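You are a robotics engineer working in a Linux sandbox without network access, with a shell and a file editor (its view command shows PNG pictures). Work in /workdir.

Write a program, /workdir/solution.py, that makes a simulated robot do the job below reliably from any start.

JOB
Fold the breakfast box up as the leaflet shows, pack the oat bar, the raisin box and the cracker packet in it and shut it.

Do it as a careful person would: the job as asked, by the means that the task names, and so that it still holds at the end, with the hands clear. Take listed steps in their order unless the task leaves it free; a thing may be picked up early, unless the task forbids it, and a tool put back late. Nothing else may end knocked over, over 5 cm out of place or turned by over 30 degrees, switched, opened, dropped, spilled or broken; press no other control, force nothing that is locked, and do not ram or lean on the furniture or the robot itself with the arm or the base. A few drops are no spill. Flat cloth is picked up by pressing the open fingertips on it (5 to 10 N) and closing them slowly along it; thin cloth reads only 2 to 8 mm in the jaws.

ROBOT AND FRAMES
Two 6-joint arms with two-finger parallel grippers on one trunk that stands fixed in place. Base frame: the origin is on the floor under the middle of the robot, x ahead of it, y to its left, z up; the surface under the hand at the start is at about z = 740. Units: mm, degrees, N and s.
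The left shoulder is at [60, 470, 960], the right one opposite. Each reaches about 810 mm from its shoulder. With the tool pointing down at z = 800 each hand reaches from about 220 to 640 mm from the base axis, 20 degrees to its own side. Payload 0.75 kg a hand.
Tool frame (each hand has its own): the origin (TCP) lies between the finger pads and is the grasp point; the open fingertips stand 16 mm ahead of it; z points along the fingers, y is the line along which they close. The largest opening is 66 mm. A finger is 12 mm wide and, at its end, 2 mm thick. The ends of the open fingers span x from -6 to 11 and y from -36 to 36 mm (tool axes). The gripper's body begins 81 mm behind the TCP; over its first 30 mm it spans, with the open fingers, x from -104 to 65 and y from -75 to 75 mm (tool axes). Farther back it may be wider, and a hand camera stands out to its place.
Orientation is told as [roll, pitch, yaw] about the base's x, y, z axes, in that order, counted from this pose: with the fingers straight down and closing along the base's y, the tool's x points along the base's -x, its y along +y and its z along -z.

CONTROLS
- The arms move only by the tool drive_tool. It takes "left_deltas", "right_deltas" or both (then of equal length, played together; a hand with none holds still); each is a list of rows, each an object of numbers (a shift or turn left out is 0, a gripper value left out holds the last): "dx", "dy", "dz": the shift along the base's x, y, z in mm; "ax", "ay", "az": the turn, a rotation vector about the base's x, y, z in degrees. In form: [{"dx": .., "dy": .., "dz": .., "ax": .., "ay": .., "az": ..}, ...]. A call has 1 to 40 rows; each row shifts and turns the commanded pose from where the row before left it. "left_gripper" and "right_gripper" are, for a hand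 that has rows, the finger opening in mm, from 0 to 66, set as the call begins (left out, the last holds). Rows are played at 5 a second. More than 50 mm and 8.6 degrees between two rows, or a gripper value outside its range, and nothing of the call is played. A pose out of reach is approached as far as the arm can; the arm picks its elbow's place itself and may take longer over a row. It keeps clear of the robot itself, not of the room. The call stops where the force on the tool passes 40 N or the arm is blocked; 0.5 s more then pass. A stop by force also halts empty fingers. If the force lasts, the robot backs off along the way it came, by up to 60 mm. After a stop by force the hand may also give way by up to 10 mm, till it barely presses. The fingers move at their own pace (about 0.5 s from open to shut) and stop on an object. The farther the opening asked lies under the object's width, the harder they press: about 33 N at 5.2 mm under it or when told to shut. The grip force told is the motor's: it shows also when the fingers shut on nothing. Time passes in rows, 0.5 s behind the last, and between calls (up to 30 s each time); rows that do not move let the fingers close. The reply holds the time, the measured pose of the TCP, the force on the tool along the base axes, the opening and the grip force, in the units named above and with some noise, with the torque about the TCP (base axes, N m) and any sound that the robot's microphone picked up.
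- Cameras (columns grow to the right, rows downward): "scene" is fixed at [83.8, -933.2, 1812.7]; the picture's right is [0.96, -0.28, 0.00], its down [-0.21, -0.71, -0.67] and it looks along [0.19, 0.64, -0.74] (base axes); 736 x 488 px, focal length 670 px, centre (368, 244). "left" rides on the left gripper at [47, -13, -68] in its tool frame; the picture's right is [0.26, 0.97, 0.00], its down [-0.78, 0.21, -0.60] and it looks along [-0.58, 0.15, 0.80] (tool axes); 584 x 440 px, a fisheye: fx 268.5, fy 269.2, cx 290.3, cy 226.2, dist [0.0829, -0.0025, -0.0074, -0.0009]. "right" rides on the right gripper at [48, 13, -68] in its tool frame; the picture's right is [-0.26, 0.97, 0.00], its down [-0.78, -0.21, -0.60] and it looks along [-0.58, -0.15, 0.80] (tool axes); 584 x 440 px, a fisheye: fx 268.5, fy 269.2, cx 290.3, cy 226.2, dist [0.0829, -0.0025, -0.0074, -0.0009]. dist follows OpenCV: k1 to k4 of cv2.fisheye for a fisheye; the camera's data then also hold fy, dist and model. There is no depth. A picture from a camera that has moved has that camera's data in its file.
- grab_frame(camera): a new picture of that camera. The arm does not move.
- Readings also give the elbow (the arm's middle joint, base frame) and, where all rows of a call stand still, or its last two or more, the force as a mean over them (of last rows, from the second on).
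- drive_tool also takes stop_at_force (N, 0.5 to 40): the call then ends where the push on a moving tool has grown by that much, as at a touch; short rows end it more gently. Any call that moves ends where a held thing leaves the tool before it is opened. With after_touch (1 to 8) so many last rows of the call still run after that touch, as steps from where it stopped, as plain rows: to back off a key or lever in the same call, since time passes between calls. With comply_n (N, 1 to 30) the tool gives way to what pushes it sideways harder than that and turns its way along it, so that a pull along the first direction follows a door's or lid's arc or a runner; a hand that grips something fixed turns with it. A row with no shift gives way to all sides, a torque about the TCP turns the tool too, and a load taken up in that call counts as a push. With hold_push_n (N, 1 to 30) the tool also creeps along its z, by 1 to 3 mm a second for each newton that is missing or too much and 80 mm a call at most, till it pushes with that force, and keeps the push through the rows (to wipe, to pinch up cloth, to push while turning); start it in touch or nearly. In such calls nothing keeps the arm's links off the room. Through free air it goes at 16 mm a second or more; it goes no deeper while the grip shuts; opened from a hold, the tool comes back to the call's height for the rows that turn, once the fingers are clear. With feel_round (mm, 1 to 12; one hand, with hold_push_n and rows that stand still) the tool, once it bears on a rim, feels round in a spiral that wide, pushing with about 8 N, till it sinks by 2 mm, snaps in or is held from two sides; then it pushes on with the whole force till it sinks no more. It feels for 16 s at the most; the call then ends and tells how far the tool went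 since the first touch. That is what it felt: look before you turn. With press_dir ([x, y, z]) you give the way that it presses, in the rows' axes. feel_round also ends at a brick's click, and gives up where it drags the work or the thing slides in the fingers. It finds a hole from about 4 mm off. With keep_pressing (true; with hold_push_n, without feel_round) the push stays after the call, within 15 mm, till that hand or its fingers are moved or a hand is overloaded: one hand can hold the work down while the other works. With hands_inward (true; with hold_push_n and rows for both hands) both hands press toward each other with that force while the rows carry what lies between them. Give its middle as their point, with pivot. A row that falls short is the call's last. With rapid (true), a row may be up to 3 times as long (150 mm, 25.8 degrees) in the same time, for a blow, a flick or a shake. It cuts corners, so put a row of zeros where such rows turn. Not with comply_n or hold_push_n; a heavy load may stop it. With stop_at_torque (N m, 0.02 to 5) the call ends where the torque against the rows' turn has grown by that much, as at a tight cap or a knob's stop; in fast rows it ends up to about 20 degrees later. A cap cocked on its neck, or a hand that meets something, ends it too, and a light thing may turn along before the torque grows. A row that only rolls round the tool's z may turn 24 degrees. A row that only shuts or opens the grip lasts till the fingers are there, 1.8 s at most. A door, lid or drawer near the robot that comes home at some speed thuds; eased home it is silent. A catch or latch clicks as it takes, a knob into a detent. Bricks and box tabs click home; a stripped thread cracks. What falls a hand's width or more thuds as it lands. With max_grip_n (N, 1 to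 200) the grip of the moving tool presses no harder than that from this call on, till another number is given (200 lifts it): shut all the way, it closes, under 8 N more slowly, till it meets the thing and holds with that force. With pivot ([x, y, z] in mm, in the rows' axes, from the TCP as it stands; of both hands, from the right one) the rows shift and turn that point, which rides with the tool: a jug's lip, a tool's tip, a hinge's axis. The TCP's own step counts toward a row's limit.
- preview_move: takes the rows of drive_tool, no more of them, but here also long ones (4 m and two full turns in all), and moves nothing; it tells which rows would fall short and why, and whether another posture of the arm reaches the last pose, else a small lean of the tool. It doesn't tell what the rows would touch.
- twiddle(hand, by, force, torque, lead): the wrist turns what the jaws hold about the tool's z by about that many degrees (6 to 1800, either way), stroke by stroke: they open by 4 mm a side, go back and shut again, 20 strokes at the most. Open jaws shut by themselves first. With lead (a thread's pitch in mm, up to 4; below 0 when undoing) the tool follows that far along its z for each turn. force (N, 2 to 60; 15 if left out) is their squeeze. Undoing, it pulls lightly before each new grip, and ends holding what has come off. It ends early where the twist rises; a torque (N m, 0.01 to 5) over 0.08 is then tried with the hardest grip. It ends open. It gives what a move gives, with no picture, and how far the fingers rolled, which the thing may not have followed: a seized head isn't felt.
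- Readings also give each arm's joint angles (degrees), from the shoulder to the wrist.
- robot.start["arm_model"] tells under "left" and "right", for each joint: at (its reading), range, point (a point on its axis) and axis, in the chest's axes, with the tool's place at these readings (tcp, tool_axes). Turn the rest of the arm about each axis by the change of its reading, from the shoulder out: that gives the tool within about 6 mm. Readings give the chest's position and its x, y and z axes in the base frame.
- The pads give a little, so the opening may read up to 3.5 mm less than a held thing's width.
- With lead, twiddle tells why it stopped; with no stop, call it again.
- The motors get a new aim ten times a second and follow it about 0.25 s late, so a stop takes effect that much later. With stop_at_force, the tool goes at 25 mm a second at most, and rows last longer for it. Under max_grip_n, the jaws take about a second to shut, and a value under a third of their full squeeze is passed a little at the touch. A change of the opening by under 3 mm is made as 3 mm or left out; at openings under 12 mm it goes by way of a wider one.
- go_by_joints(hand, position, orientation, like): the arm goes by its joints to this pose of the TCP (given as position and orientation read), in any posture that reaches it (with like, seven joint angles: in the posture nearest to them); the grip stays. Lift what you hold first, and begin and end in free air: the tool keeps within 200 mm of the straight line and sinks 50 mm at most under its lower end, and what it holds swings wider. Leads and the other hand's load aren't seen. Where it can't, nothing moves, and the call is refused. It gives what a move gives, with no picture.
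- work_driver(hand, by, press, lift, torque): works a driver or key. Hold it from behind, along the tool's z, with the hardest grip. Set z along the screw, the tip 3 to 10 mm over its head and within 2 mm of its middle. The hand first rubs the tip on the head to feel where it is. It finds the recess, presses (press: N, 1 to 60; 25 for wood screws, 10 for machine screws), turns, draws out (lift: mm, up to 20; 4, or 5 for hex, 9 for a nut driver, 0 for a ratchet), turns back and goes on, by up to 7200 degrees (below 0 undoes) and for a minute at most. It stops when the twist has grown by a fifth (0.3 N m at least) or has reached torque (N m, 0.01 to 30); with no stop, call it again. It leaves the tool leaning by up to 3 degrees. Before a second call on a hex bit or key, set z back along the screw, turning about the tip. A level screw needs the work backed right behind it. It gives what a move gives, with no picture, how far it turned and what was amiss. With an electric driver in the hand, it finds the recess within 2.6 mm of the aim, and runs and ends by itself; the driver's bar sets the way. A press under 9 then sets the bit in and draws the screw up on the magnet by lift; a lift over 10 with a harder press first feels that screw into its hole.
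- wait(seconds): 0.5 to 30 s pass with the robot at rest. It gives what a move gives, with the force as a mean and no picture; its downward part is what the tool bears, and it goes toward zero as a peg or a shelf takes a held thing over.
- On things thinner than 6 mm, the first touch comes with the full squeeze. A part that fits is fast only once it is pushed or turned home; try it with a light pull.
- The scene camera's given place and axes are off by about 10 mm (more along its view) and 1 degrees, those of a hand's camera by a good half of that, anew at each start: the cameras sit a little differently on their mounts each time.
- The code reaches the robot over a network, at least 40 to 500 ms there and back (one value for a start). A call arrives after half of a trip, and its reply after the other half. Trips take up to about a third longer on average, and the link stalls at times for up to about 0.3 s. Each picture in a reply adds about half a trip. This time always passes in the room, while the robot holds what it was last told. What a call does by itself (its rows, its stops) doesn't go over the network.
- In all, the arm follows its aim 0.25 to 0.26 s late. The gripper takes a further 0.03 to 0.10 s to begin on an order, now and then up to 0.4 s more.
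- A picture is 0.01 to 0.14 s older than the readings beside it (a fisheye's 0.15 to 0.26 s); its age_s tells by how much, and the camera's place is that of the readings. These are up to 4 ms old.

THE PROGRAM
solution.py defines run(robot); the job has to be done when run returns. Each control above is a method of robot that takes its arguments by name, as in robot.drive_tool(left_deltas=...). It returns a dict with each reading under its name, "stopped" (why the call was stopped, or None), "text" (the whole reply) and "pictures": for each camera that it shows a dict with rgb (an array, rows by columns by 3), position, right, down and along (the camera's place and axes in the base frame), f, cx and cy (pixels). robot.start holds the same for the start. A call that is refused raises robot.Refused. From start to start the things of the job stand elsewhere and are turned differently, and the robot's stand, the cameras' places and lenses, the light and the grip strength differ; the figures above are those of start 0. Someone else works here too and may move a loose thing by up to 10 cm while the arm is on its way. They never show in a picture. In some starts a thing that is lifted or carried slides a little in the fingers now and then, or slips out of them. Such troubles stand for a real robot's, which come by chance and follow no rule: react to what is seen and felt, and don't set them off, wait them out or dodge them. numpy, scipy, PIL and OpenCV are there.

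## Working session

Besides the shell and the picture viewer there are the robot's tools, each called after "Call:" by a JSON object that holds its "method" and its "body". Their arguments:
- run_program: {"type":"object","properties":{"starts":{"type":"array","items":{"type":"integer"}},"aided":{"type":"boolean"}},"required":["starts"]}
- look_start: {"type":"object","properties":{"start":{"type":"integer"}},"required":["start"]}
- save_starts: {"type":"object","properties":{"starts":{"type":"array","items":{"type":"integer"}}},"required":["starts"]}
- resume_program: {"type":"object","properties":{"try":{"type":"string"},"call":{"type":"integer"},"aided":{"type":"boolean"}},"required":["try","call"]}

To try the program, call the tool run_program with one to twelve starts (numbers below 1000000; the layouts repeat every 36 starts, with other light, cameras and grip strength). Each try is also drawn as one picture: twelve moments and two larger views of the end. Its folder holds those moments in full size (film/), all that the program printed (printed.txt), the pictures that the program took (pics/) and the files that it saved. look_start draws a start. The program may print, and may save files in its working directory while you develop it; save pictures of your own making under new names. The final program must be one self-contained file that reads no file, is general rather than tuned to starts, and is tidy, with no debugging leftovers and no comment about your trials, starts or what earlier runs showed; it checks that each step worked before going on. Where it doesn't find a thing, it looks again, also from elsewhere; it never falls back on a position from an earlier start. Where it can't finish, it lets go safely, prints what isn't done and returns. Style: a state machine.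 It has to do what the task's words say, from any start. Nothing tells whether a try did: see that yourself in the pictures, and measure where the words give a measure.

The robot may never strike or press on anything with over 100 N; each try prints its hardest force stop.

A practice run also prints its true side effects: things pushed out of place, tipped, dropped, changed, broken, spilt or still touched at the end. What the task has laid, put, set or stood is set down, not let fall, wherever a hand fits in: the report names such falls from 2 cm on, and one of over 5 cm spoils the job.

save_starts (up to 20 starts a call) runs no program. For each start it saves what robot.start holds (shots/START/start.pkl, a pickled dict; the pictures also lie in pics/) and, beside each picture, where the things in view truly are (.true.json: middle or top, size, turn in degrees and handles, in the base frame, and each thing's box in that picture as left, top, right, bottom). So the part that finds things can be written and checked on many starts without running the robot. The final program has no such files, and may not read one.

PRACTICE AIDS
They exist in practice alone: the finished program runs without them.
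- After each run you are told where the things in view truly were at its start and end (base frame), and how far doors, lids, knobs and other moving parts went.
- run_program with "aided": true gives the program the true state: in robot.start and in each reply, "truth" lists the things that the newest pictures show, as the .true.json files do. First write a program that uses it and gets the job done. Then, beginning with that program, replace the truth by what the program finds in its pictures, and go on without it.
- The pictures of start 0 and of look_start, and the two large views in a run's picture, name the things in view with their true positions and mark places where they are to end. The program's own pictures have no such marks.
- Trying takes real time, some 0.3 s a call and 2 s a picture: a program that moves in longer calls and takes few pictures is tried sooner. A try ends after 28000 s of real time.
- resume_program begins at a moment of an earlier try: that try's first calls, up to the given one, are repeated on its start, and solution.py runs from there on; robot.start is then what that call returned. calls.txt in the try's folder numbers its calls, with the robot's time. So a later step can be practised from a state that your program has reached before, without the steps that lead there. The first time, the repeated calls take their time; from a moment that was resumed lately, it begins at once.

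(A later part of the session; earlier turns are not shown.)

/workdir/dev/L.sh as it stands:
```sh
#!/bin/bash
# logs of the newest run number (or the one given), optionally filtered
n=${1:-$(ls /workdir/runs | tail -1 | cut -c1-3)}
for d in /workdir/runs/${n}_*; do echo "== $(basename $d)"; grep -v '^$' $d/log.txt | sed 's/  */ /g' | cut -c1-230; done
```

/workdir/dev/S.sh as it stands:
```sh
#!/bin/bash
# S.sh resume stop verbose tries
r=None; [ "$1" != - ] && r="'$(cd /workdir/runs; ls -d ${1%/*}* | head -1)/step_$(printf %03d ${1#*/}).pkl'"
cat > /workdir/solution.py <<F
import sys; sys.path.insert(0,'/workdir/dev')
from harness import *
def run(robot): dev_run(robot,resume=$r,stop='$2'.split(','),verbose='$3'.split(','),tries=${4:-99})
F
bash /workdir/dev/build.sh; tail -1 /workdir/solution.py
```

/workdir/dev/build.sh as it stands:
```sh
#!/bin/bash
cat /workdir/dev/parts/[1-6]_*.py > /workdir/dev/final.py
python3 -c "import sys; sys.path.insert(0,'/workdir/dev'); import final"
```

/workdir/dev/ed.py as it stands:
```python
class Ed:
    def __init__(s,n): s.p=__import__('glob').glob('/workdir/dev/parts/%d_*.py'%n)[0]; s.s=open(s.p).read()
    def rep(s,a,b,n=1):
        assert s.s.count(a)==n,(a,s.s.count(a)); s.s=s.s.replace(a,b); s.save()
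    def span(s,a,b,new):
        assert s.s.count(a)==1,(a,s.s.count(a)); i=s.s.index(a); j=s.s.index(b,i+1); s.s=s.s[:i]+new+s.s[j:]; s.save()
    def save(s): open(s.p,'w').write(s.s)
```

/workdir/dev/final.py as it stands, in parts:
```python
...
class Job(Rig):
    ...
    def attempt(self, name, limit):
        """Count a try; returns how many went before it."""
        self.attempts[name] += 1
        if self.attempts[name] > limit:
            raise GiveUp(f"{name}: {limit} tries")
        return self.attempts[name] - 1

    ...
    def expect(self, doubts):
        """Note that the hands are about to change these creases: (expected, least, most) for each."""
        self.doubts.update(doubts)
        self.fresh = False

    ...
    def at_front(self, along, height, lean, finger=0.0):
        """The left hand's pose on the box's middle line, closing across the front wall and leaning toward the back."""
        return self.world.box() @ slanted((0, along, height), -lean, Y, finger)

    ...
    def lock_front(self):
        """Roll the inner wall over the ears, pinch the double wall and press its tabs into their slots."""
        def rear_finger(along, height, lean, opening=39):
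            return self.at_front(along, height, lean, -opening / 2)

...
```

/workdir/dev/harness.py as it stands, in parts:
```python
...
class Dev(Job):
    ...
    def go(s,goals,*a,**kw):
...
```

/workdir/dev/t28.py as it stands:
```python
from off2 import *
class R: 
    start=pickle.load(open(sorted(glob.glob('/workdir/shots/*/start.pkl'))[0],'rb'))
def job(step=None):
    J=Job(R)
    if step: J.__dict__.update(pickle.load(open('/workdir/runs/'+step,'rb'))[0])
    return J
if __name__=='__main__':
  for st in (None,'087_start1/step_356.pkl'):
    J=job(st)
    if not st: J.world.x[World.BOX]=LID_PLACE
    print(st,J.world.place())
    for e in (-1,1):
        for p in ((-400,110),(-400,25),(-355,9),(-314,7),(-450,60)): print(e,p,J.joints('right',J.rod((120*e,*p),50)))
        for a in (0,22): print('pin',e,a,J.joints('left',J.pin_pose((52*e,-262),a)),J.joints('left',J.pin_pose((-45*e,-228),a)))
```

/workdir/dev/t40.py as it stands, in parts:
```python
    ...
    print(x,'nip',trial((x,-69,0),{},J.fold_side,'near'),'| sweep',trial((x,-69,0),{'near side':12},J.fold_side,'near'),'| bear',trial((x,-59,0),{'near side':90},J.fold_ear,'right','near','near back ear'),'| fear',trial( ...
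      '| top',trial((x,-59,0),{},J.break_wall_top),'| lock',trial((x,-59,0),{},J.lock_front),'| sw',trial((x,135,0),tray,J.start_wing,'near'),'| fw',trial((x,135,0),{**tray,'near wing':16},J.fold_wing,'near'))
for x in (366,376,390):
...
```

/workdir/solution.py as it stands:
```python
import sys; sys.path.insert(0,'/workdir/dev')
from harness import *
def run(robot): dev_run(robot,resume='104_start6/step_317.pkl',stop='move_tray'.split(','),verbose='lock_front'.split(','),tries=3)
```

Call:
{"method": "resume_program", "body": {"try": "runs/104_start6", "call": 317, "aided": true}}

```text
start 6: the program ran to its end; ended at 671 s after 25 calls; force stops 0; side effects: none; picture: runs/105_start6/film.png
truly, at the start (base frame, mm): breakfast box middle [475.0, -259.0, 741.0], turned -159.0 degrees; oat bar middle [328.0, 59.0, 750.0], turned 82.0 degrees; breakfast box inside top [475.0, -261.0, 743.0], turned -159.0 degrees; raisin box middle [482.0, 128.0, 749.0], turned 49.0 degrees; cracker packet middle [625.0, 79.0, 750.0], turned 120.0 degrees; breakfast box right side middle [362.0, -303.0, 741.0], turned to 0.0 degrees (shut 90.0, open 0.0); breakfast box right front ear middle [316.0, -185.0, 741.0], turned to -0.0 degrees (shut 90.0, open 0.0); breakfast box right back ear middle [408.0, -420.0, 741.0], turned to 0.0 degrees (shut 90.0, open 0.0); breakfast box front wall middle [429.0, -142.0, 741.0], turned to -0.0 degrees (shut 90.0, open 0.0); breakfast box back wall middle [521.0, -376.0, 741.0], turned to -0.0 degrees (shut 90.0, open 0.0); breakfast box wall top middle [419.0, -117.0, 741.0], turned to 0.0 degrees (shut 90.0, open 0.0); breakfast box inner wall middle [409.0, -92.0, 741.0], turned to 0.0 degrees (shut 90.0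, open 0.0); breakfast box left side middle [587.0, -215.0, 741.0], turned to 0.0 degrees (shut 90.0, open 0.0); breakfast box right lid wing middle [463.0, -532.0, 741.0], turned to 0.0 degrees (shut 90.0, open 0.0); breakfast box left front ear middle [541.0, -97.0, 741.0], turned to -0.0 degrees (shut 90.0, open 0.0); breakfast box left back ear middle [633.0, -332.0, 741.0], turned to 0.0 degrees (shut 90.0, open 0.0)
truly, at the end (base frame, mm): breakfast box middle [381.0, -48.0, 741.0], turned -179.0 degrees; oat bar middle [367.0, 348.0, 750.0], turned 180.0 degrees; breakfast box inside top [381.0, -50.0, 743.0], turned -179.0 degrees; raisin box middle [478.0, 348.0, 749.0], turned 1.0 degrees; cracker packet middle [625.0, 79.0, 750.0], turned 120.0 degrees; breakfast box inner wall middle [379.0, 60.0, 794.0], turned to 52.2 degrees (shut 90.0, open 0.0); breakfast box wall top middle [378.0, 83.0, 782.0], turned to 54.3 degrees (shut 90.0, open 0.0); breakfast box front wall middle [378.0, 69.0, 760.0], turned to 51.2 degrees (shut 90.0, open 0.0); breakfast box lid middle [387.0, -294.0, 741.0], turned to -0.0 degrees (shut 90.0, open 0.0); breakfast box left front ear middle [446.0, 53.0, 766.0], turned to 87.6 degrees (shut 90.0, open 0.0); breakfast box right front ear middle [312.0, 50.0, 766.0], turned to 88.2 degrees (shut 90.0, open 0.0); breakfast box left back ear middle [453.0, -145.0, 766.0], turned to 88.6 degrees (shut 90.0, open 0.0); breakfast box right back ear middle [314.0, -148.0, 766.0], turned to 89.3 degrees (shut 90.0, open 0.0); breakfast box back wall middle [384.0, -174.0, 741.0], turned to 0.0 degrees (shut 90.0, open 0.0); breakfast box left lid wing middle [498.0, -295.0, 742.0], turned to 0.2 degrees (shut 90.0, open 0.0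); breakfast box right lid wing middle [276.0, -300.0, 742.0], turned to 0.2 degrees (shut 90.0, open 0.0)
truly, parts that move: breakfast box right side turns from 90 (shut) to 0 (open) degrees: 0 at the start, 0 to 161 on the way, 89.9 at the end; breakfast box right front ear turns from 90 (shut) to 0 (open) degrees: -0 at the start, -78.4 to 165.4 on the way, 88.2 at the end; breakfast box right back ear turns from 90 (shut) to 0 (open) degrees: 0 at the start, -78.4 to 165.8 on the way, 89.3 at the end; breakfast box front wall turns from 90 (shut) to 0 (open) degrees: -0 at the start, -0.2 to 90.6 on the way, 51.2 at the end; breakfast box back wall turns from 90 (shut) to 0 (open) degrees: -0 at the start, -0.4 to 0.7 on the way, 0 at the end; breakfast box wall top turns from 90 (shut) to 0 (open) degrees: 0 at the start, -0.4 to 103.9 on the way, 54.3 at the end; breakfast box inner wall turns from 90 (shut) to 0 (open) degrees: 0 at the start, -0.1 to 98.1 on the way, 52.2 at the end; breakfast box left side turns from 90 (shut) to 0 (open) degrees: 0 at the start, 0 to 160.8 on the way, 89.8 at the end
Gave up (front wall: 3 tries). Not done: the front wall, moving the tray, the back wall, the lid's wings, the lid's flap, packing, shutting the lid.
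```

```bash
cd /workdir/dev; bash L.sh | cut -c1-200; cat show.py
```

```text
== 105_start6
FRONT_WALL 317
 survey 320 t623 [382 -47 0.9] err [1.5 0.9 -0.5] 266/281 front 29/27.8 top 50/53.0
 > lock_front
 lock_front:7 325 l [0.2 179 101] e [0.2 0.1 0.8] F [1, 1, 4] w39 front=27.8 top=52.9 inner=9.9 382.0 -47.0
 lock_front:8 326 l [-0.2 175 47] e [-0.2 0.0 -1.0] F [0, -1, 3] w39 front=27.8 top=52.9 inner=9.9 382.0 -47.0
 lock_front:9 327 l [1.7 93 47] e [1.7 2.8 -1.9] F [-6, 9, 6] w40 front=79.1 top=72.0 inner=16.6 382.0 -47.0
 lock_front:11 328 l [1.6 88 27] e [1.5 2.2 -0.9] F [-5, 7, 6] w39 front=89.6 top=97.5 inner=30.1 382.0 -47.0
 lock_front:12 329 l [0.9 90 23] e [0.8 0.2 -0.0] F [-5, 9, 5] w39 front=89.8 top=97.9 inner=43.0 382.0 -47.0
 lock_front:13 330 l [0.8 95 23] e [0.6 -6.9 7.3] F [-4, 6, 7] w24 front=90.5 top=95.5 inner=61.5 382.0 -47.0
 lock_front:14 331 l [0.9 96 25] e [0.9 -0.9 10.6] F [0, 0, 16] w13 front=90.5 top=72.5 inner=97.2 382.0 -47.0
 lock_front:15 332 l [1.1 98 23] e [1.1 -1.1 8.6] F [-11, 17, 24] w17 front=90.6 top=72.0 inner=98.1 382.0 -47.0
 lock_front:16 333 l [-3.9 93 13.3] e [-3.9 -4.5 -1.7] F [8, -13, -4] w30 front=87.8 top=76.6 inner=79.9 383.0 -46.0
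 lock_front:17 334 l [0.7 98 87] e [0.7 -0.3 -3.3] F [1, -1, -4] w60 front=51.4 top=54.3 inner=52.3 383.0 -46.0
FRONT_WALL 335
 survey 338 t665 [382 -46 0.9] err [1.1 1.9 -0.5] 262/280 front 55/51.2 top 76/54.3 inner 94/52.2
 > let_go
PRINT Gave up (front wall: 3 tries). Not done: the front wall, moving the tray, the back wall, the lid's wings, the lid's flap, packing, shutting the lid.
END 342 t 670.9
import sys; from off2 import *
d=sorted(glob.glob('/workdir/runs/%s*'%sys.argv[1]))[0]; fs=sorted(glob.glob(d+'/im_*.pkl'))
sel=[f for f in fs if int(f[-7:-4]) in map(int,sys.argv[3].split(','))] if ',' in sys.argv[3] else fs[-int(sys.argv[3]):]
ims=[]
for f in sel:
    p=loadpic(f); w=p.world; o=d+'/obs_%03d.pkl'
    for k in (0,1):
        if os.path.exists(o%(int(f[-7:-4])+k)): w=pickle.load(open(o%(int(f[-7:-4])+k),'rb'))[-1]; break
    ims.append(draw(w,p,float(sys.argv[4]) if len(sys.argv)>4 else 1))
tile(ims,int(sys.argv[2]))
```

```bash
cd /workdir/dev; bash S.sh 104_start6/335 move_tray lock_front 4
```

```text
def run(robot): dev_run(robot,resume='104_start6/step_335.pkl',stop='move_tray'.split(','),verbose='lock_front'.split(','),tries=4)
```

Call:
{"method": "resume_program", "body": {"try": "runs/104_start6", "call": 335, "aided": true}}

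```text
start 6: the program ran to its end; ended at 710 s after 24 calls; force stops 1, the hardest at 44 N; side effects: none; picture: runs/106_start6/film.png
truly, at the start (base frame, mm): breakfast box middle [475.0, -259.0, 741.0], turned -159.0 degrees; oat bar middle [328.0, 59.0, 750.0], turned 82.0 degrees; breakfast box inside top [475.0, -261.0, 743.0], turned -159.0 degrees; raisin box middle [482.0, 128.0, 749.0], turned 49.0 degrees; cracker packet middle [625.0, 79.0, 750.0], turned 120.0 degrees; breakfast box right side middle [362.0, -303.0, 741.0], turned to 0.0 degrees (shut 90.0, open 0.0); breakfast box right front ear middle [316.0, -185.0, 741.0], turned to -0.0 degrees (shut 90.0, open 0.0); breakfast box right back ear middle [408.0, -420.0, 741.0], turned to 0.0 degrees (shut 90.0, open 0.0); breakfast box front wall middle [429.0, -142.0, 741.0], turned to -0.0 degrees (shut 90.0, open 0.0); breakfast box back wall middle [521.0, -376.0, 741.0], turned to -0.0 degrees (shut 90.0, open 0.0); breakfast box wall top middle [419.0, -117.0, 741.0], turned to 0.0 degrees (shut 90.0, open 0.0); breakfast box inner wall middle [409.0, -92.0, 741.0], turned to 0.0 degrees (shut 90.0, open 0.0); breakfast box left side middle [587.0, -215.0, 741.0], turned to 0.0 degrees (shut 90.0, open 0.0); breakfast box right lid wing middle [463.0, -532.0, 741.0], turned to 0.0 degrees (shut 90.0, open 0.0); breakfast box left front ear middle [541.0, -97.0, 741.0], turned to -0.0 degrees (shut 90.0, open 0.0); breakfast box left back ear middle [633.0, -332.0, 741.0], turned to 0.0 degrees (shut 90.0, open 0.0)
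truly, at the end (base frame, mm): breakfast box middle [386.0, -48.0, 741.0], turned -179.0 degrees; oat bar middle [367.0, 348.0, 750.0], turned 180.0 degrees; breakfast box inside top [386.0, -50.0, 743.0], turned -179.0 degrees; raisin box middle [478.0, 348.0, 749.0], turned 1.0 degrees; cracker packet middle [625.0, 79.0, 750.0], turned 120.0 degrees; breakfast box inner wall middle [383.0, 60.0, 797.0], turned to 46.8 degrees (shut 90.0, open 0.0); breakfast box wall top middle [383.0, 82.0, 783.0], turned to 53.9 degrees (shut 90.0, open 0.0); breakfast box lid middle [391.0, -295.0, 741.0], turned to -0.0 degrees (shut 90.0, open 0.0); breakfast box front wall middle [383.0, 68.0, 760.0], turned to 51.7 degrees (shut 90.0, open 0.0); breakfast box right back ear middle [318.0, -148.0, 766.0], turned to 89.3 degrees (shut 90.0, open 0.0); breakfast box left back ear middle [457.0, -146.0, 766.0], turned to 88.6 degrees (shut 90.0, open 0.0); breakfast box back wall middle [388.0, -174.0, 741.0], turned to 0.0 degrees (shut 90.0, open 0.0); breakfast box right front ear middle [316.0, 49.0, 766.0], turned to 88.1 degrees (shut 90.0, open 0.0); breakfast box left front ear middle [451.0, 52.0, 766.0], turned to 87.5 degrees (shut 90.0, open 0.0); breakfast box right lid wing middle [280.0, -300.0, 742.0], turned to 0.2 degrees (shut 90.0, open 0.0); breakfast box left lid wing middle [502.0, -296.0, 742.0], turned to 0.2 degrees (shut 90.0, open 0.0)
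truly, parts that move: breakfast box right side turns from 90 (shut) to 0 (open) degrees: 0 at the start, 0 to 90.1 on the way, 89.9 at the end; breakfast box right front ear turns from 90 (shut) to 0 (open) degrees: -0 at the start, -0 to 111.3 on the way, 88.1 at the end; breakfast box right back ear turns from 90 (shut) to 0 (open) degrees: 0 at the start, 0 to 89.3 on the way, 89.3 at the end; breakfast box front wall turns from 90 (shut) to 0 (open) degrees: -0 at the start, -0 to 91.3 on the way, 51.7 at the end; breakfast box back wall turns from 90 (shut) to 0 (open) degrees: -0 at the start, -0 to 0.3 on the way, 0 at the end; breakfast box wall top turns from 90 (shut) to 0 (open) degrees: 0 at the start, 0 to 97.5 on the way, 53.9 at the end; breakfast box inner wall turns from 90 (shut) to 0 (open) degrees: 0 at the start, 0 to 91.2 on the way, 46.8 at the end; breakfast box left side turns from 90 (shut) to 0 (open) degrees: 0 at the start, 0 to 90.1 on the way, 89.7 at the end
Setback at the front wall: stopped in row 2 (left hand): the force on the tool passed its limit at 44 N (the readings are from after the stop); the commanded pose is now the measured one
Gave up (front wall: 4 tries). Not done: the front wall, moving the tray, the back wall, the lid's wings, the lid's flap, packing, shutting the lid.
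```

```bash
cd /workdir/dev; bash L.sh | cut -c1-200; diff <(sed -n '/def lock_front/,/def rod/p' parts_bak1/6_job.py) <(sed -n '/def lock_front/,/def rod/p' parts/6_job.py); ls /workdir/runs/106*/pics | head -50
```

```text
== 106_start6
FRONT_WALL 335
 survey 338 t664 [382 -45 1.2] err [0.9 2.3 -0.2] 217/255 front 72/50.7 top 99/54.1 inner 102/47.0
 > lock_front
 lock_front:7 343 l [-1.2 178 100] e [-1.1 -1.0 -0.1] F [0, -1, 3] w39 front=50.5 top=54.0 inner=46.9 382.0 -47.0
 lock_front:8 344 l [1.3 174 47] e [1.3 -1.1 -0.9] F [1, -1, 3] w39 front=50.5 top=54.0 inner=46.9 382.0 -47.0
 lock_front:9 345 l [-0.6 84 62] e [-0.6 -5.6 12.9] F [-13, 15, 23] w38 front=91.0 top=54.0 inner=46.9 382.0 -47.0
 lock_front:11 346 l [0.8 80 52] e [0.5 -5.1 23] F [-13, 16, 30] w40 front=91.3 top=54.0 inner=46.9 382.0 -47.0
 lock_front:12 347 l [0.4 81 46] e [0.1 -7.8 23] F [-8, 9, 25] w40 front=90.3 top=61.3 inner=48.8 382.0 -47.0
 STOP 348 stopped in row 2 (left hand): the force on the tool passed its limit at 44 N (the readings are from after the stop); the commanded pose is now the mea
PRINT Setback at the front wall: stopped in row 2 (left hand): the force on the tool passed its limit at 44 N (the readings are from after the stop); the commanded pose is now the measured one
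 > let_go
FRONT_WALL 352
 survey 355 t704 [387 -46 0.9] err [0.9 1.8 -0.2] 232/268 front 66/51.7 top 73/53.9 inner 111/46.8
 > let_go
PRINT Gave up (front wall: 4 tries). Not done: the front wall, moving the tray, the back wall, the lid's wings, the lid's flap, packing, shutting the lid.
END 359 t 710.1
13,15c13,14
<         self.go({"left": [rear_finger(70, 18, -7.5), rear_finger(74, 9, -15)]}, push={"left": self.in_box(1, -4)}, step=6)
<         self.go({"left": self.goal["left"] @ pose(position=9.5 * Y)}, grip={"left": 0}, push={"left": NO_PUSH},
<                 rest=4, step=10)
---
>         self.go({"left": rear_finger(70.5, 19, -12)}, push={"left": self.in_box(1, -5)}, step=6)
>         self.go({"left": self.at_front(102, 16, -15)}, grip={"left": 0}, push={"left": -2 * Z}, rest=4, step=14)
386_left.json
386_left.png
387_right.json
387_right.png
389_right.json
389_right.png
404_left.json
404_left.png
405_right.json
405_right.png
```

```bash
cd /workdir/dev; python3 - <<'E'
from ed import Ed
e=Ed(6)
e.span('''        self.go({"left": rear_finger(93, 14, 0, 9)}, push={"left": -8 * Z}, rest=1)
''','''        self.go({"left": self.at_front(98, 15, 0)}, grip={"left": 30}''','''        for bite in range(4):
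            if bite:
                self.go({"left": rear_finger(82, 12, -10, 28)}, grip={"left": 28}, push={"left": -2 * Z}, rest=3)
                self.go({"left": self.at_front(101, 13, -10)}, grip={"left": 0}, push={"left": NO_PUSH}, rest=3)
            self.go({"left": rear_finger(93, 14, 0, 9)}, push={"left": -(2 if bite else 8) * Z}, rest=1)
            self.go({"left": rear_finger(93, 13, -14, 13)}, push={"left": -12 * Z}, rest=2)
            if self.clicks >= 2:
                break
''')
E
bash S.sh 104_start6/317 move_tray lock_front 3
```

```text
def run(robot): dev_run(robot,resume='104_start6/step_317.pkl',stop='move_tray'.split(','),verbose='lock_front'.split(','),tries=3)
```

Call:
{"method": "resume_program", "body": {"try": "runs/104_start6", "call": 317, "aided": true}}

```text
start 6: the program ran to its end; ended at 673 s after 25 calls; force stops 0; side effects: none; picture: runs/107_start6/film.png
truly, at the start (base frame, mm): breakfast box middle [475.0, -259.0, 741.0], turned -159.0 degrees; oat bar middle [328.0, 59.0, 750.0], turned 82.0 degrees; breakfast box inside top [475.0, -261.0, 743.0], turned -159.0 degrees; raisin box middle [482.0, 128.0, 749.0], turned 49.0 degrees; cracker packet middle [625.0, 79.0, 750.0], turned 120.0 degrees; breakfast box right side middle [362.0, -303.0, 741.0], turned to 0.0 degrees (shut 90.0, open 0.0); breakfast box right front ear middle [316.0, -185.0, 741.0], turned to -0.0 degrees (shut 90.0, open 0.0); breakfast box right back ear middle [408.0, -420.0, 741.0], turned to 0.0 degrees (shut 90.0, open 0.0); breakfast box front wall middle [429.0, -142.0, 741.0], turned to -0.0 degrees (shut 90.0, open 0.0); breakfast box back wall middle [521.0, -376.0, 741.0], turned to -0.0 degrees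 (shut 90.0, open 0.0); breakfast box wall top middle [419.0, -117.0, 741.0], turned to 0.0 degrees (shut 90.0, open 0.0); breakfast box inner wall middle [409.0, -92.0, 741.0], turned to 0.0 degrees (shut 90.0, open 0.0); breakfast box left side middle [587.0, -215.0, 741.0], turned to 0.0 degrees (shut 90.0, open 0.0); breakfast box right lid wing middle [463.0, -532.0, 741.0], turned to 0.0 degrees (shut 90.0, open 0.0); breakfast box left front ear middle [541.0, -97.0, 741.0], turned to -0.0 degrees (shut 90.0, open 0.0); breakfast box left back ear middle [633.0, -332.0, 741.0], turned to 0.0 degrees (shut 90.0, open 0.0)
truly, at the end (base frame, mm): breakfast box middle [382.0, -48.0, 741.0], turned -179.0 degrees; oat bar middle [367.0, 348.0, 750.0], turned 180.0 degrees; breakfast box inside top [382.0, -50.0, 743.0], turned -179.0 degrees; raisin box middle [478.0, 348.0, 749.0], turned 1.0 degrees; cracker packet middle [625.0, 79.0, 750.0], turned 120.0 degrees; breakfast box wall top middle [380.0, 50.0, 790.0], turned to 80.4 degrees (shut 90.0, open 0.0); breakfast box front wall middle [380.0, 54.0, 766.0], turned to 89.5 degrees (shut 90.0, open 0.0); breakfast box inner wall middle [380.0, 46.0, 767.0], turned to 98.6 degrees (shut 90.0, open 0.0); breakfast box lid middle [387.0, -295.0, 742.0], turned to -0.0 degrees (shut 90.0, open 0.0); breakfast box left back ear middle [453.0, -146.0, 766.0], turned to 88.6 degrees (shut 90.0, open 0.0); breakfast box right back ear middle [314.0, -148.0, 765.0], turned to 89.3 degrees (shut 90.0, open 0.0); breakfast box back wall middle [384.0, -174.0, 742.0], turned to 0.0 degrees (shut 90.0, open 0.0); breakfast box left lid wing middle [498.0, -296.0, 742.0], turned to 0.2 degrees (shut 90.0, open 0.0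); breakfast box right lid wing middle [276.0, -300.0, 742.0], turned to 0.2 degrees (shut 90.0, open 0.0); breakfast box lid flap middle [389.0, -411.0, 742.0], turned to 0.1 degrees (shut 90.0, open 0.0); breakfast box left side middle [478.0, -46.0, 766.0], turned to 89.9 degrees (shut 90.0, open 0.0)
truly, parts that move: breakfast box right side turns from 90 (shut) to 0 (open) degrees: 0 at the start, 0 to 90.1 on the way, 90 at the end; breakfast box right front ear turns from 90 (shut) to 0 (open) degrees: -0 at the start, -0 to 91.8 on the way, 89.6 at the end; breakfast box right back ear turns from 90 (shut) to 0 (open) degrees: 0 at the start, 0 to 89.3 on the way, 89.3 at the end; breakfast box front wall turns from 90 (shut) to 0 (open) degrees: -0 at the start, -0 to 90.6 on the way, 89.5 at the end; breakfast box back wall turns from 90 (shut) to 0 (open) degrees: -0 at the start, -0 to 0.3 on the way, 0 at the end; breakfast box wall top turns from 90 (shut) to 0 (open) degrees: 0 at the start, 0 to 97.5 on the way, 80.4 at the end; breakfast box inner wall turns from 90 (shut) to 0 (open) degrees: 0 at the start, 0 to 109.8 on the way, 98.6 at the end; breakfast box left side turns from 90 (shut) to 0 (open) degrees: 0 at the start, 0 to 90.1 on the way, 89.9 at the end
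```

```bash
cd /workdir/dev; bash L.sh | cut -c1-200
```

```text
== 107_start6
FRONT_WALL 317
 survey 320 t623 [382 -47 0.9] err [1.5 0.9 -0.5] 262/276 front 29/27.8 top 49/53.0
 > lock_front
 lock_front:7 325 l [0.3 179 101] e [0.3 -0.1 0.7] F [1, 1, 4] w39 front=27.8 top=52.9 inner=9.9 382.0 -47.0
 lock_front:8 326 l [-0.7 175 47] e [-0.7 -0.1 -0.9] F [0, -1, 3] w39 front=27.8 top=52.9 inner=9.9 382.0 -47.0
 lock_front:9 327 l [1.7 93 47] e [1.7 2.7 -1.7] F [-6, 9, 6] w40 front=79.2 top=71.8 inner=16.4 382.0 -47.0
 lock_front:11 328 l [1.5 87 28] e [1.5 2.0 -0.5] F [-5, 8, 6] w39 front=87.9 top=97.1 inner=30.9 382.0 -47.0
 lock_front:12 329 l [0.7 89 23] e [0.7 0.1 -0.4] F [-5, 8, 6] w39 front=88.3 top=97.5 inner=44.4 382.0 -47.0
 lock_front:13 330 l [1.3 94 23] e [1.1 -7.4 7.5] F [3, -5, 8] w24 front=90.5 top=96.2 inner=60.5 382.0 -47.0
 lock_front:18 331 l [1.4 96 25] e [1.3 -1.5 10.9] F [0, 0, 16] w13 front=90.5 top=72.3 inner=97.6 382.0 -47.0
 lock_front:19 332 l [1.5 98 23] e [1.5 -1.5 8.9] F [-11, 16, 23] w17 front=90.6 top=71.8 inner=98.5 383.0 -47.0
 lock_front:16 333 l [-2.6 94 7.6] e [-2.5 -1.5 -6.9] F [11, -17, 0] w28 front=88.2 top=77.6 inner=83.5 383.0 -47.0
 lock_front:17 334 l [-1.9 100 8.4] e [-1.8 -0.5 -4.6] F [8, -11, 0] w11 front=90.5 top=70.5 inner=109.6 383.0 -47.0
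 lock_front:18 335 l [-2.1 99 8.7] e [-2.0 1.5 -5.3] F [8, -11, 0] w8 front=90.0 top=70.3 inner=109.8 383.0 -47.0
 TEXT 336 heard: click, click
 lock_front:19 336 l [-2.0 102 7.8] e [-1.7 2.8 -6.9] F [-2, 3, 10] w14 front=90.5 top=80.6 inner=99.9 383.0 -47.0
 lock_front:22 337 l [0.1 98 11.9] e [0.1 0.1 -3.1] F [10, -11, -5] w30 front=89.5 top=80.4 inner=98.6 383.0 -47.0
 lock_front:23 338 l [-0.6 99 87] e [-0.7 0.8 -2.9] F [1, -1, -5] w60 front=89.5 top=80.4 inner=98.6 383.0 -47.0
FRONT_WALL 339
 survey 342 t672 [383 -47 0.8] err [0.8 1.2 -0.4] 272/281 front 88/89.5 top 70/80.4 inner 102/98.6
END 342 t 672.2
```

```bash
cd /workdir/dev; python3 - <<'E'
from ed import Ed
e=Ed(6)
e.rep('''            self.attempt("pressing the tabs home", 8)
            self.lock_front()
''','''            self.lock_front(half_done=self.attempt("pressing the tabs home", 8) > 0 and front > 38)
''')
e.rep('''    def lock_front(self):
''','''    def lock_front(self, half_done):
''')
e.rep('''        self.expect({"front": (90, 21, 99), "top": (82, 22, 100), "inner": (98, 2, 110)})
''','''        heights = (54, 54, 54, 54) if half_done else (64, 68, 67, 61)
        self.expect({"front": (90, 21, 99), "top": (82, 22, 100), "inner": (98, 2, 110)})
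''')
e.rep('''        self.go({"left": [rear_finger(along, height, 38) for along, height in ((140, 64), (118, 68), (95, 67), (75, 61))]},
''','''        self.go({"left": [rear_finger(along, height, 38) for along, height in zip((140, 118, 95, 75), heights)]},
''')
E
sed -i 's/J.lock_front)/J.lock_front,False)/' t40.py
bash S.sh 104_start6/335 move_tray lock_front 5
```

```text
def run(robot): dev_run(robot,resume='104_start6/step_335.pkl',stop='move_tray'.split(','),verbose='lock_front'.split(','),tries=5)
```

Call:
{"method": "resume_program", "body": {"try": "runs/104_start6", "call": 335, "aided": true}}

```text
start 6: the program ran to its end; ended at 707 s after 21 calls; force stops 0; side effects: none; picture: runs/108_start6/film.png
truly, at the start (base frame, mm): breakfast box middle [475.0, -259.0, 741.0], turned -159.0 degrees; oat bar middle [328.0, 59.0, 750.0], turned 82.0 degrees; breakfast box inside top [475.0, -261.0, 743.0], turned -159.0 degrees; raisin box middle [482.0, 128.0, 749.0], turned 49.0 degrees; cracker packet middle [625.0, 79.0, 750.0], turned 120.0 degrees; breakfast box right side middle [362.0, -303.0, 741.0], turned to 0.0 degrees (shut 90.0, open 0.0); breakfast box right front ear middle [316.0, -185.0, 741.0], turned to -0.0 degrees (shut 90.0, open 0.0); breakfast box right back ear middle [408.0, -420.0, 741.0], turned to 0.0 degrees (shut 90.0, open 0.0); breakfast box front wall middle [429.0, -142.0, 741.0], turned to -0.0 degrees (shut 90.0, open 0.0); breakfast box back wall middle [521.0, -376.0, 741.0], turned to -0.0 degrees (shut 90.0, open 0.0); breakfast box wall top middle [419.0, -117.0, 741.0], turned to 0.0 degrees (shut 90.0, open 0.0); breakfast box inner wall middle [409.0, -92.0, 741.0], turned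 to 0.0 degrees (shut 90.0, open 0.0); breakfast box left side middle [587.0, -215.0, 741.0], turned to 0.0 degrees (shut 90.0, open 0.0); breakfast box right lid wing middle [463.0, -532.0, 741.0], turned to 0.0 degrees (shut 90.0, open 0.0); breakfast box left front ear middle [541.0, -97.0, 741.0], turned to -0.0 degrees (shut 90.0, open 0.0); breakfast box left back ear middle [633.0, -332.0, 741.0], turned to 0.0 degrees (shut 90.0, open 0.0)
truly, at the end (base frame, mm): breakfast box middle [380.0, -48.0, 741.0], turned -178.0 degrees; oat bar middle [367.0, 348.0, 750.0], turned 180.0 degrees; breakfast box inside top [380.0, -50.0, 743.0], turned -178.0 degrees; raisin box middle [478.0, 348.0, 749.0], turned 1.0 degrees; cracker packet middle [625.0, 79.0, 750.0], turned 120.0 degrees; breakfast box wall top middle [377.0, 50.0, 790.0], turned to 80.2 degrees (shut 90.0, open 0.0); breakfast box front wall middle [377.0, 53.0, 766.0], turned to 89.5 degrees (shut 90.0, open 0.0); breakfast box inner wall middle [378.0, 46.0, 767.0], turned to 98.8 degrees (shut 90.0, open 0.0); breakfast box left back ear middle [452.0, -145.0, 766.0], turned to 88.6 degrees (shut 90.0, open 0.0); breakfast box lid middle [386.0, -295.0, 742.0], turned to -0.0 degrees (shut 90.0, open 0.0); breakfast box right back ear middle [313.0, -149.0, 765.0], turned to 89.3 degrees (shut 90.0, open 0.0); breakfast box back wall middle [383.0, -174.0, 742.0], turned to 0.0 degrees (shut 90.0, open 0.0); breakfast box left lid wing middle [497.0, -295.0, 742.0], turned to 0.2 degrees (shut 90.0, open 0.0); breakfast box right lid wing middle [276.0, -301.0, 742.0], turned to 0.2 degrees (shut 90.0, open 0.0); breakfast box lid flap middle [390.0, -411.0, 742.0], turned to 0.1 degrees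 (shut 90.0, open 0.0); breakfast box left side middle [477.0, -46.0, 766.0], turned to 89.7 degrees (shut 90.0, open 0.0)
truly, parts that move: breakfast box right side turns from 90 (shut) to 0 (open) degrees: 0 at the start, 0 to 90 on the way, 89.9 at the end; breakfast box right front ear turns from 90 (shut) to 0 (open) degrees: -0 at the start, -0 to 90 on the way, 89.6 at the end; breakfast box right back ear turns from 90 (shut) to 0 (open) degrees: 0 at the start, 0 to 89.3 on the way, 89.3 at the end; breakfast box front wall turns from 90 (shut) to 0 (open) degrees: -0 at the start, -0 to 90.5 on the way, 89.5 at the end; breakfast box back wall turns from 90 (shut) to 0 (open) degrees: -0 at the start, -0 to 0.2 on the way, 0 at the end; breakfast box wall top turns from 90 (shut) to 0 (open) degrees: 0 at the start, 0 to 80.3 on the way, 80.2 at the end; breakfast box inner wall turns from 90 (shut) to 0 (open) degrees: 0 at the start, 0 to 110.3 on the way, 98.8 at the end; breakfast box left side turns from 90 (shut) to 0 (open) degrees: 0 at the start, 0 to 89.9 on the way, 89.7 at the end
```

```bash
cd /workdir/dev; bash L.sh | cut -c1-200
```

```text
== 108_start6
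FRONT_WALL 335
 survey 338 t664 [382 -46 1.1] err [1.3 2.0 -0.3] 235/272 front 54/50.7 top 82/54.1 inner 96/47.0
 > lock_front
 lock_front:8 343 l [-0.7 178 100] e [-0.7 -0.5 0.4] F [1, -1, 3] w39 front=50.7 top=54.0 inner=47.0 381.0 -47.0
 lock_front:9 344 l [1.6 175 48] e [1.6 -0.6 -0.0] F [1, -1, 4] w39 front=50.7 top=54.0 inner=46.9 381.0 -47.0
 lock_front:10 345 l [0.7 93 40] e [0.7 2.8 -2.0] F [-6, 7, 5] w40 front=73.7 top=60.8 inner=49.4 381.0 -47.0
 lock_front:12 346 l [1.2 88 27] e [1.2 2.4 -0.8] F [-4, 6, 4] w39 front=83.6 top=63.6 inner=71.0 381.0 -47.0
 lock_front:13 347 l [-0.5 91 20] e [-0.5 1.9 -2.9] F [-6, 10, 3] w39 front=87.1 top=77.1 inner=72.3 381.0 -47.0
 lock_front:14 348 l [-0.0 100 22] e [-0.1 -2.3 5.6] F [2, -4, 11] w12 front=90.5 top=69.7 inner=110.3 382.0 -47.0
 lock_front:19 349 l [-0.1 98 19.8] e [-0.1 0.1 5.9] F [4, -5, 10] w8 front=90.0 top=70.0 inner=110.1 382.0 -47.0
 TEXT 350 heard: click, click
 lock_front:20 350 l [-0.1 99 18.9] e [0.0 0.1 4.3] F [-10, 16, 20] w13 front=90.5 top=80.3 inner=100.2 382.0 -47.0
 lock_front:23 351 l [0.4 98 12.2] e [0.4 0.4 -2.8] F [8, -11, -4] w29 front=89.5 top=80.2 inner=98.8 382.0 -47.0
 lock_front:24 352 l [-0.4 100 87] e [-0.4 1.8 -2.6] F [1, -1, -4] w60 front=89.5 top=80.2 inner=98.8 382.0 -47.0
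FRONT_WALL 353
 survey 356 t706 [381 -47 1.2] err [1.0 1.0 -0.2] 268/279 front 88/89.5 top 70/80.2 inner 102/98.8
END 356 t 706.4
```

```bash
cd /workdir/dev; python3 show.py 104_start13 2 387,388,417,418; cat off2.py | head -60; cat t32.py
```

```text
from harness import *
import glob
def loadpic(f,hand=None,joints=None):
    if f.endswith('pkl'): d,hand,joints,w,T=pickle.load(open(f,'rb'))
    else: d=json.load(open(f[:-4]+'.json')); d['rgb']=cv2.imread(f)[...,::-1]; w=T=None
    p=Picture(d,hand,joints,d.get('width',66)); p.file=f; p.rgb=np.asarray(d['rgb']); p.world=w; p.truth=T; return p
def evid(p): return cv2.resize(cv2.cvtColor((p.card*127+128).astype(np.uint8),cv2.COLOR_GRAY2BGR),None,fx=2,fy=2)[::-1,::-1]
def tile(ims,cols,out='/workdir/pics/m.png'):
    h=max(i.shape[0] for i in ims); w=max(i.shape[1] for i in ims); rows=(len(ims)+cols-1)//cols
    M=np.zeros((rows*h,cols*w,3),np.uint8)
    for k,im in enumerate(ims): M[k//cols*h:k//cols*h+im.shape[0],k%cols*w:k%cols*w+im.shape[1]]=im
    cv2.imwrite(out,M)
def draw(w,p,scale=1):
    im=cv2.resize(p.rgb[...,::-1].copy(),None,fx=scale,fy=scale,interpolation=cv2.INTER_CUBIC if scale>1 else cv2.INTER_AREA)
    px=p.project(apply(inverse(w.camera(p))@w.box(),box_outline(w.angles())))
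    for o in np.split(px,OUTLINE_STARTS): cv2.polylines(im,[np.round(((o+.5)*scale-.5)*16).astype(np.int32)],True,(255,0,0),1,cv2.LINE_AA,4)
    im=im[::-1,::-1].copy(); cv2.putText(im,os.path.basename(p.file)[:-4],(3,14),0,0.5,(0,255,255),1); return im
np.set_printoptions(precision=1,suppress=True,linewidth=200)
from off2 import *
from multiprocessing import Pool
def one(f):
    b,pics,doubts,panels,T,w0=pickle.load(open(f,'rb'))
    if len(pics)<2 or not doubts: return None
    ps=[loadpic(*q) for q in pics]; ok=b.observe(ps,doubts,panels); out=[]
    n=max(t['n'] for t in T.values())
    for k in doubts:
        t=T.get('breakfast box '+TN[k])
        if t and t['n']>=n-1: out.append((k,b.angles()[k],t['now']))
    return f[14:-4],ok,b.fit,b.place()-w0.place(),out
fs=[f for r in sys.argv[1].split(',') for f in sorted(glob.glob('/workdir/runs/%s*/obs_*.pkl'%r))]
R=[r for r in Pool(2).map(one,fs) if r]
E={}
for f,ok,fit,dp,out in R:
    for k,a,t in out: E.setdefault(k.split()[-1],[]).append(a-t)
    bad=['%s %.0f/%.0f'%(SH[k],a,t) for k,a,t in out if abs(a-t)>(7 if 'ear' not in k else 15)]
    if bad or not ok: print(f,ok,fit,*bad)
print(len(R),'fit',np.mean([r[2] for r in R],0),'dp',np.mean([r[3] for r in R],0),{k:'%.1f'%np.median(np.abs(v)) for k,v in E.items()})
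```

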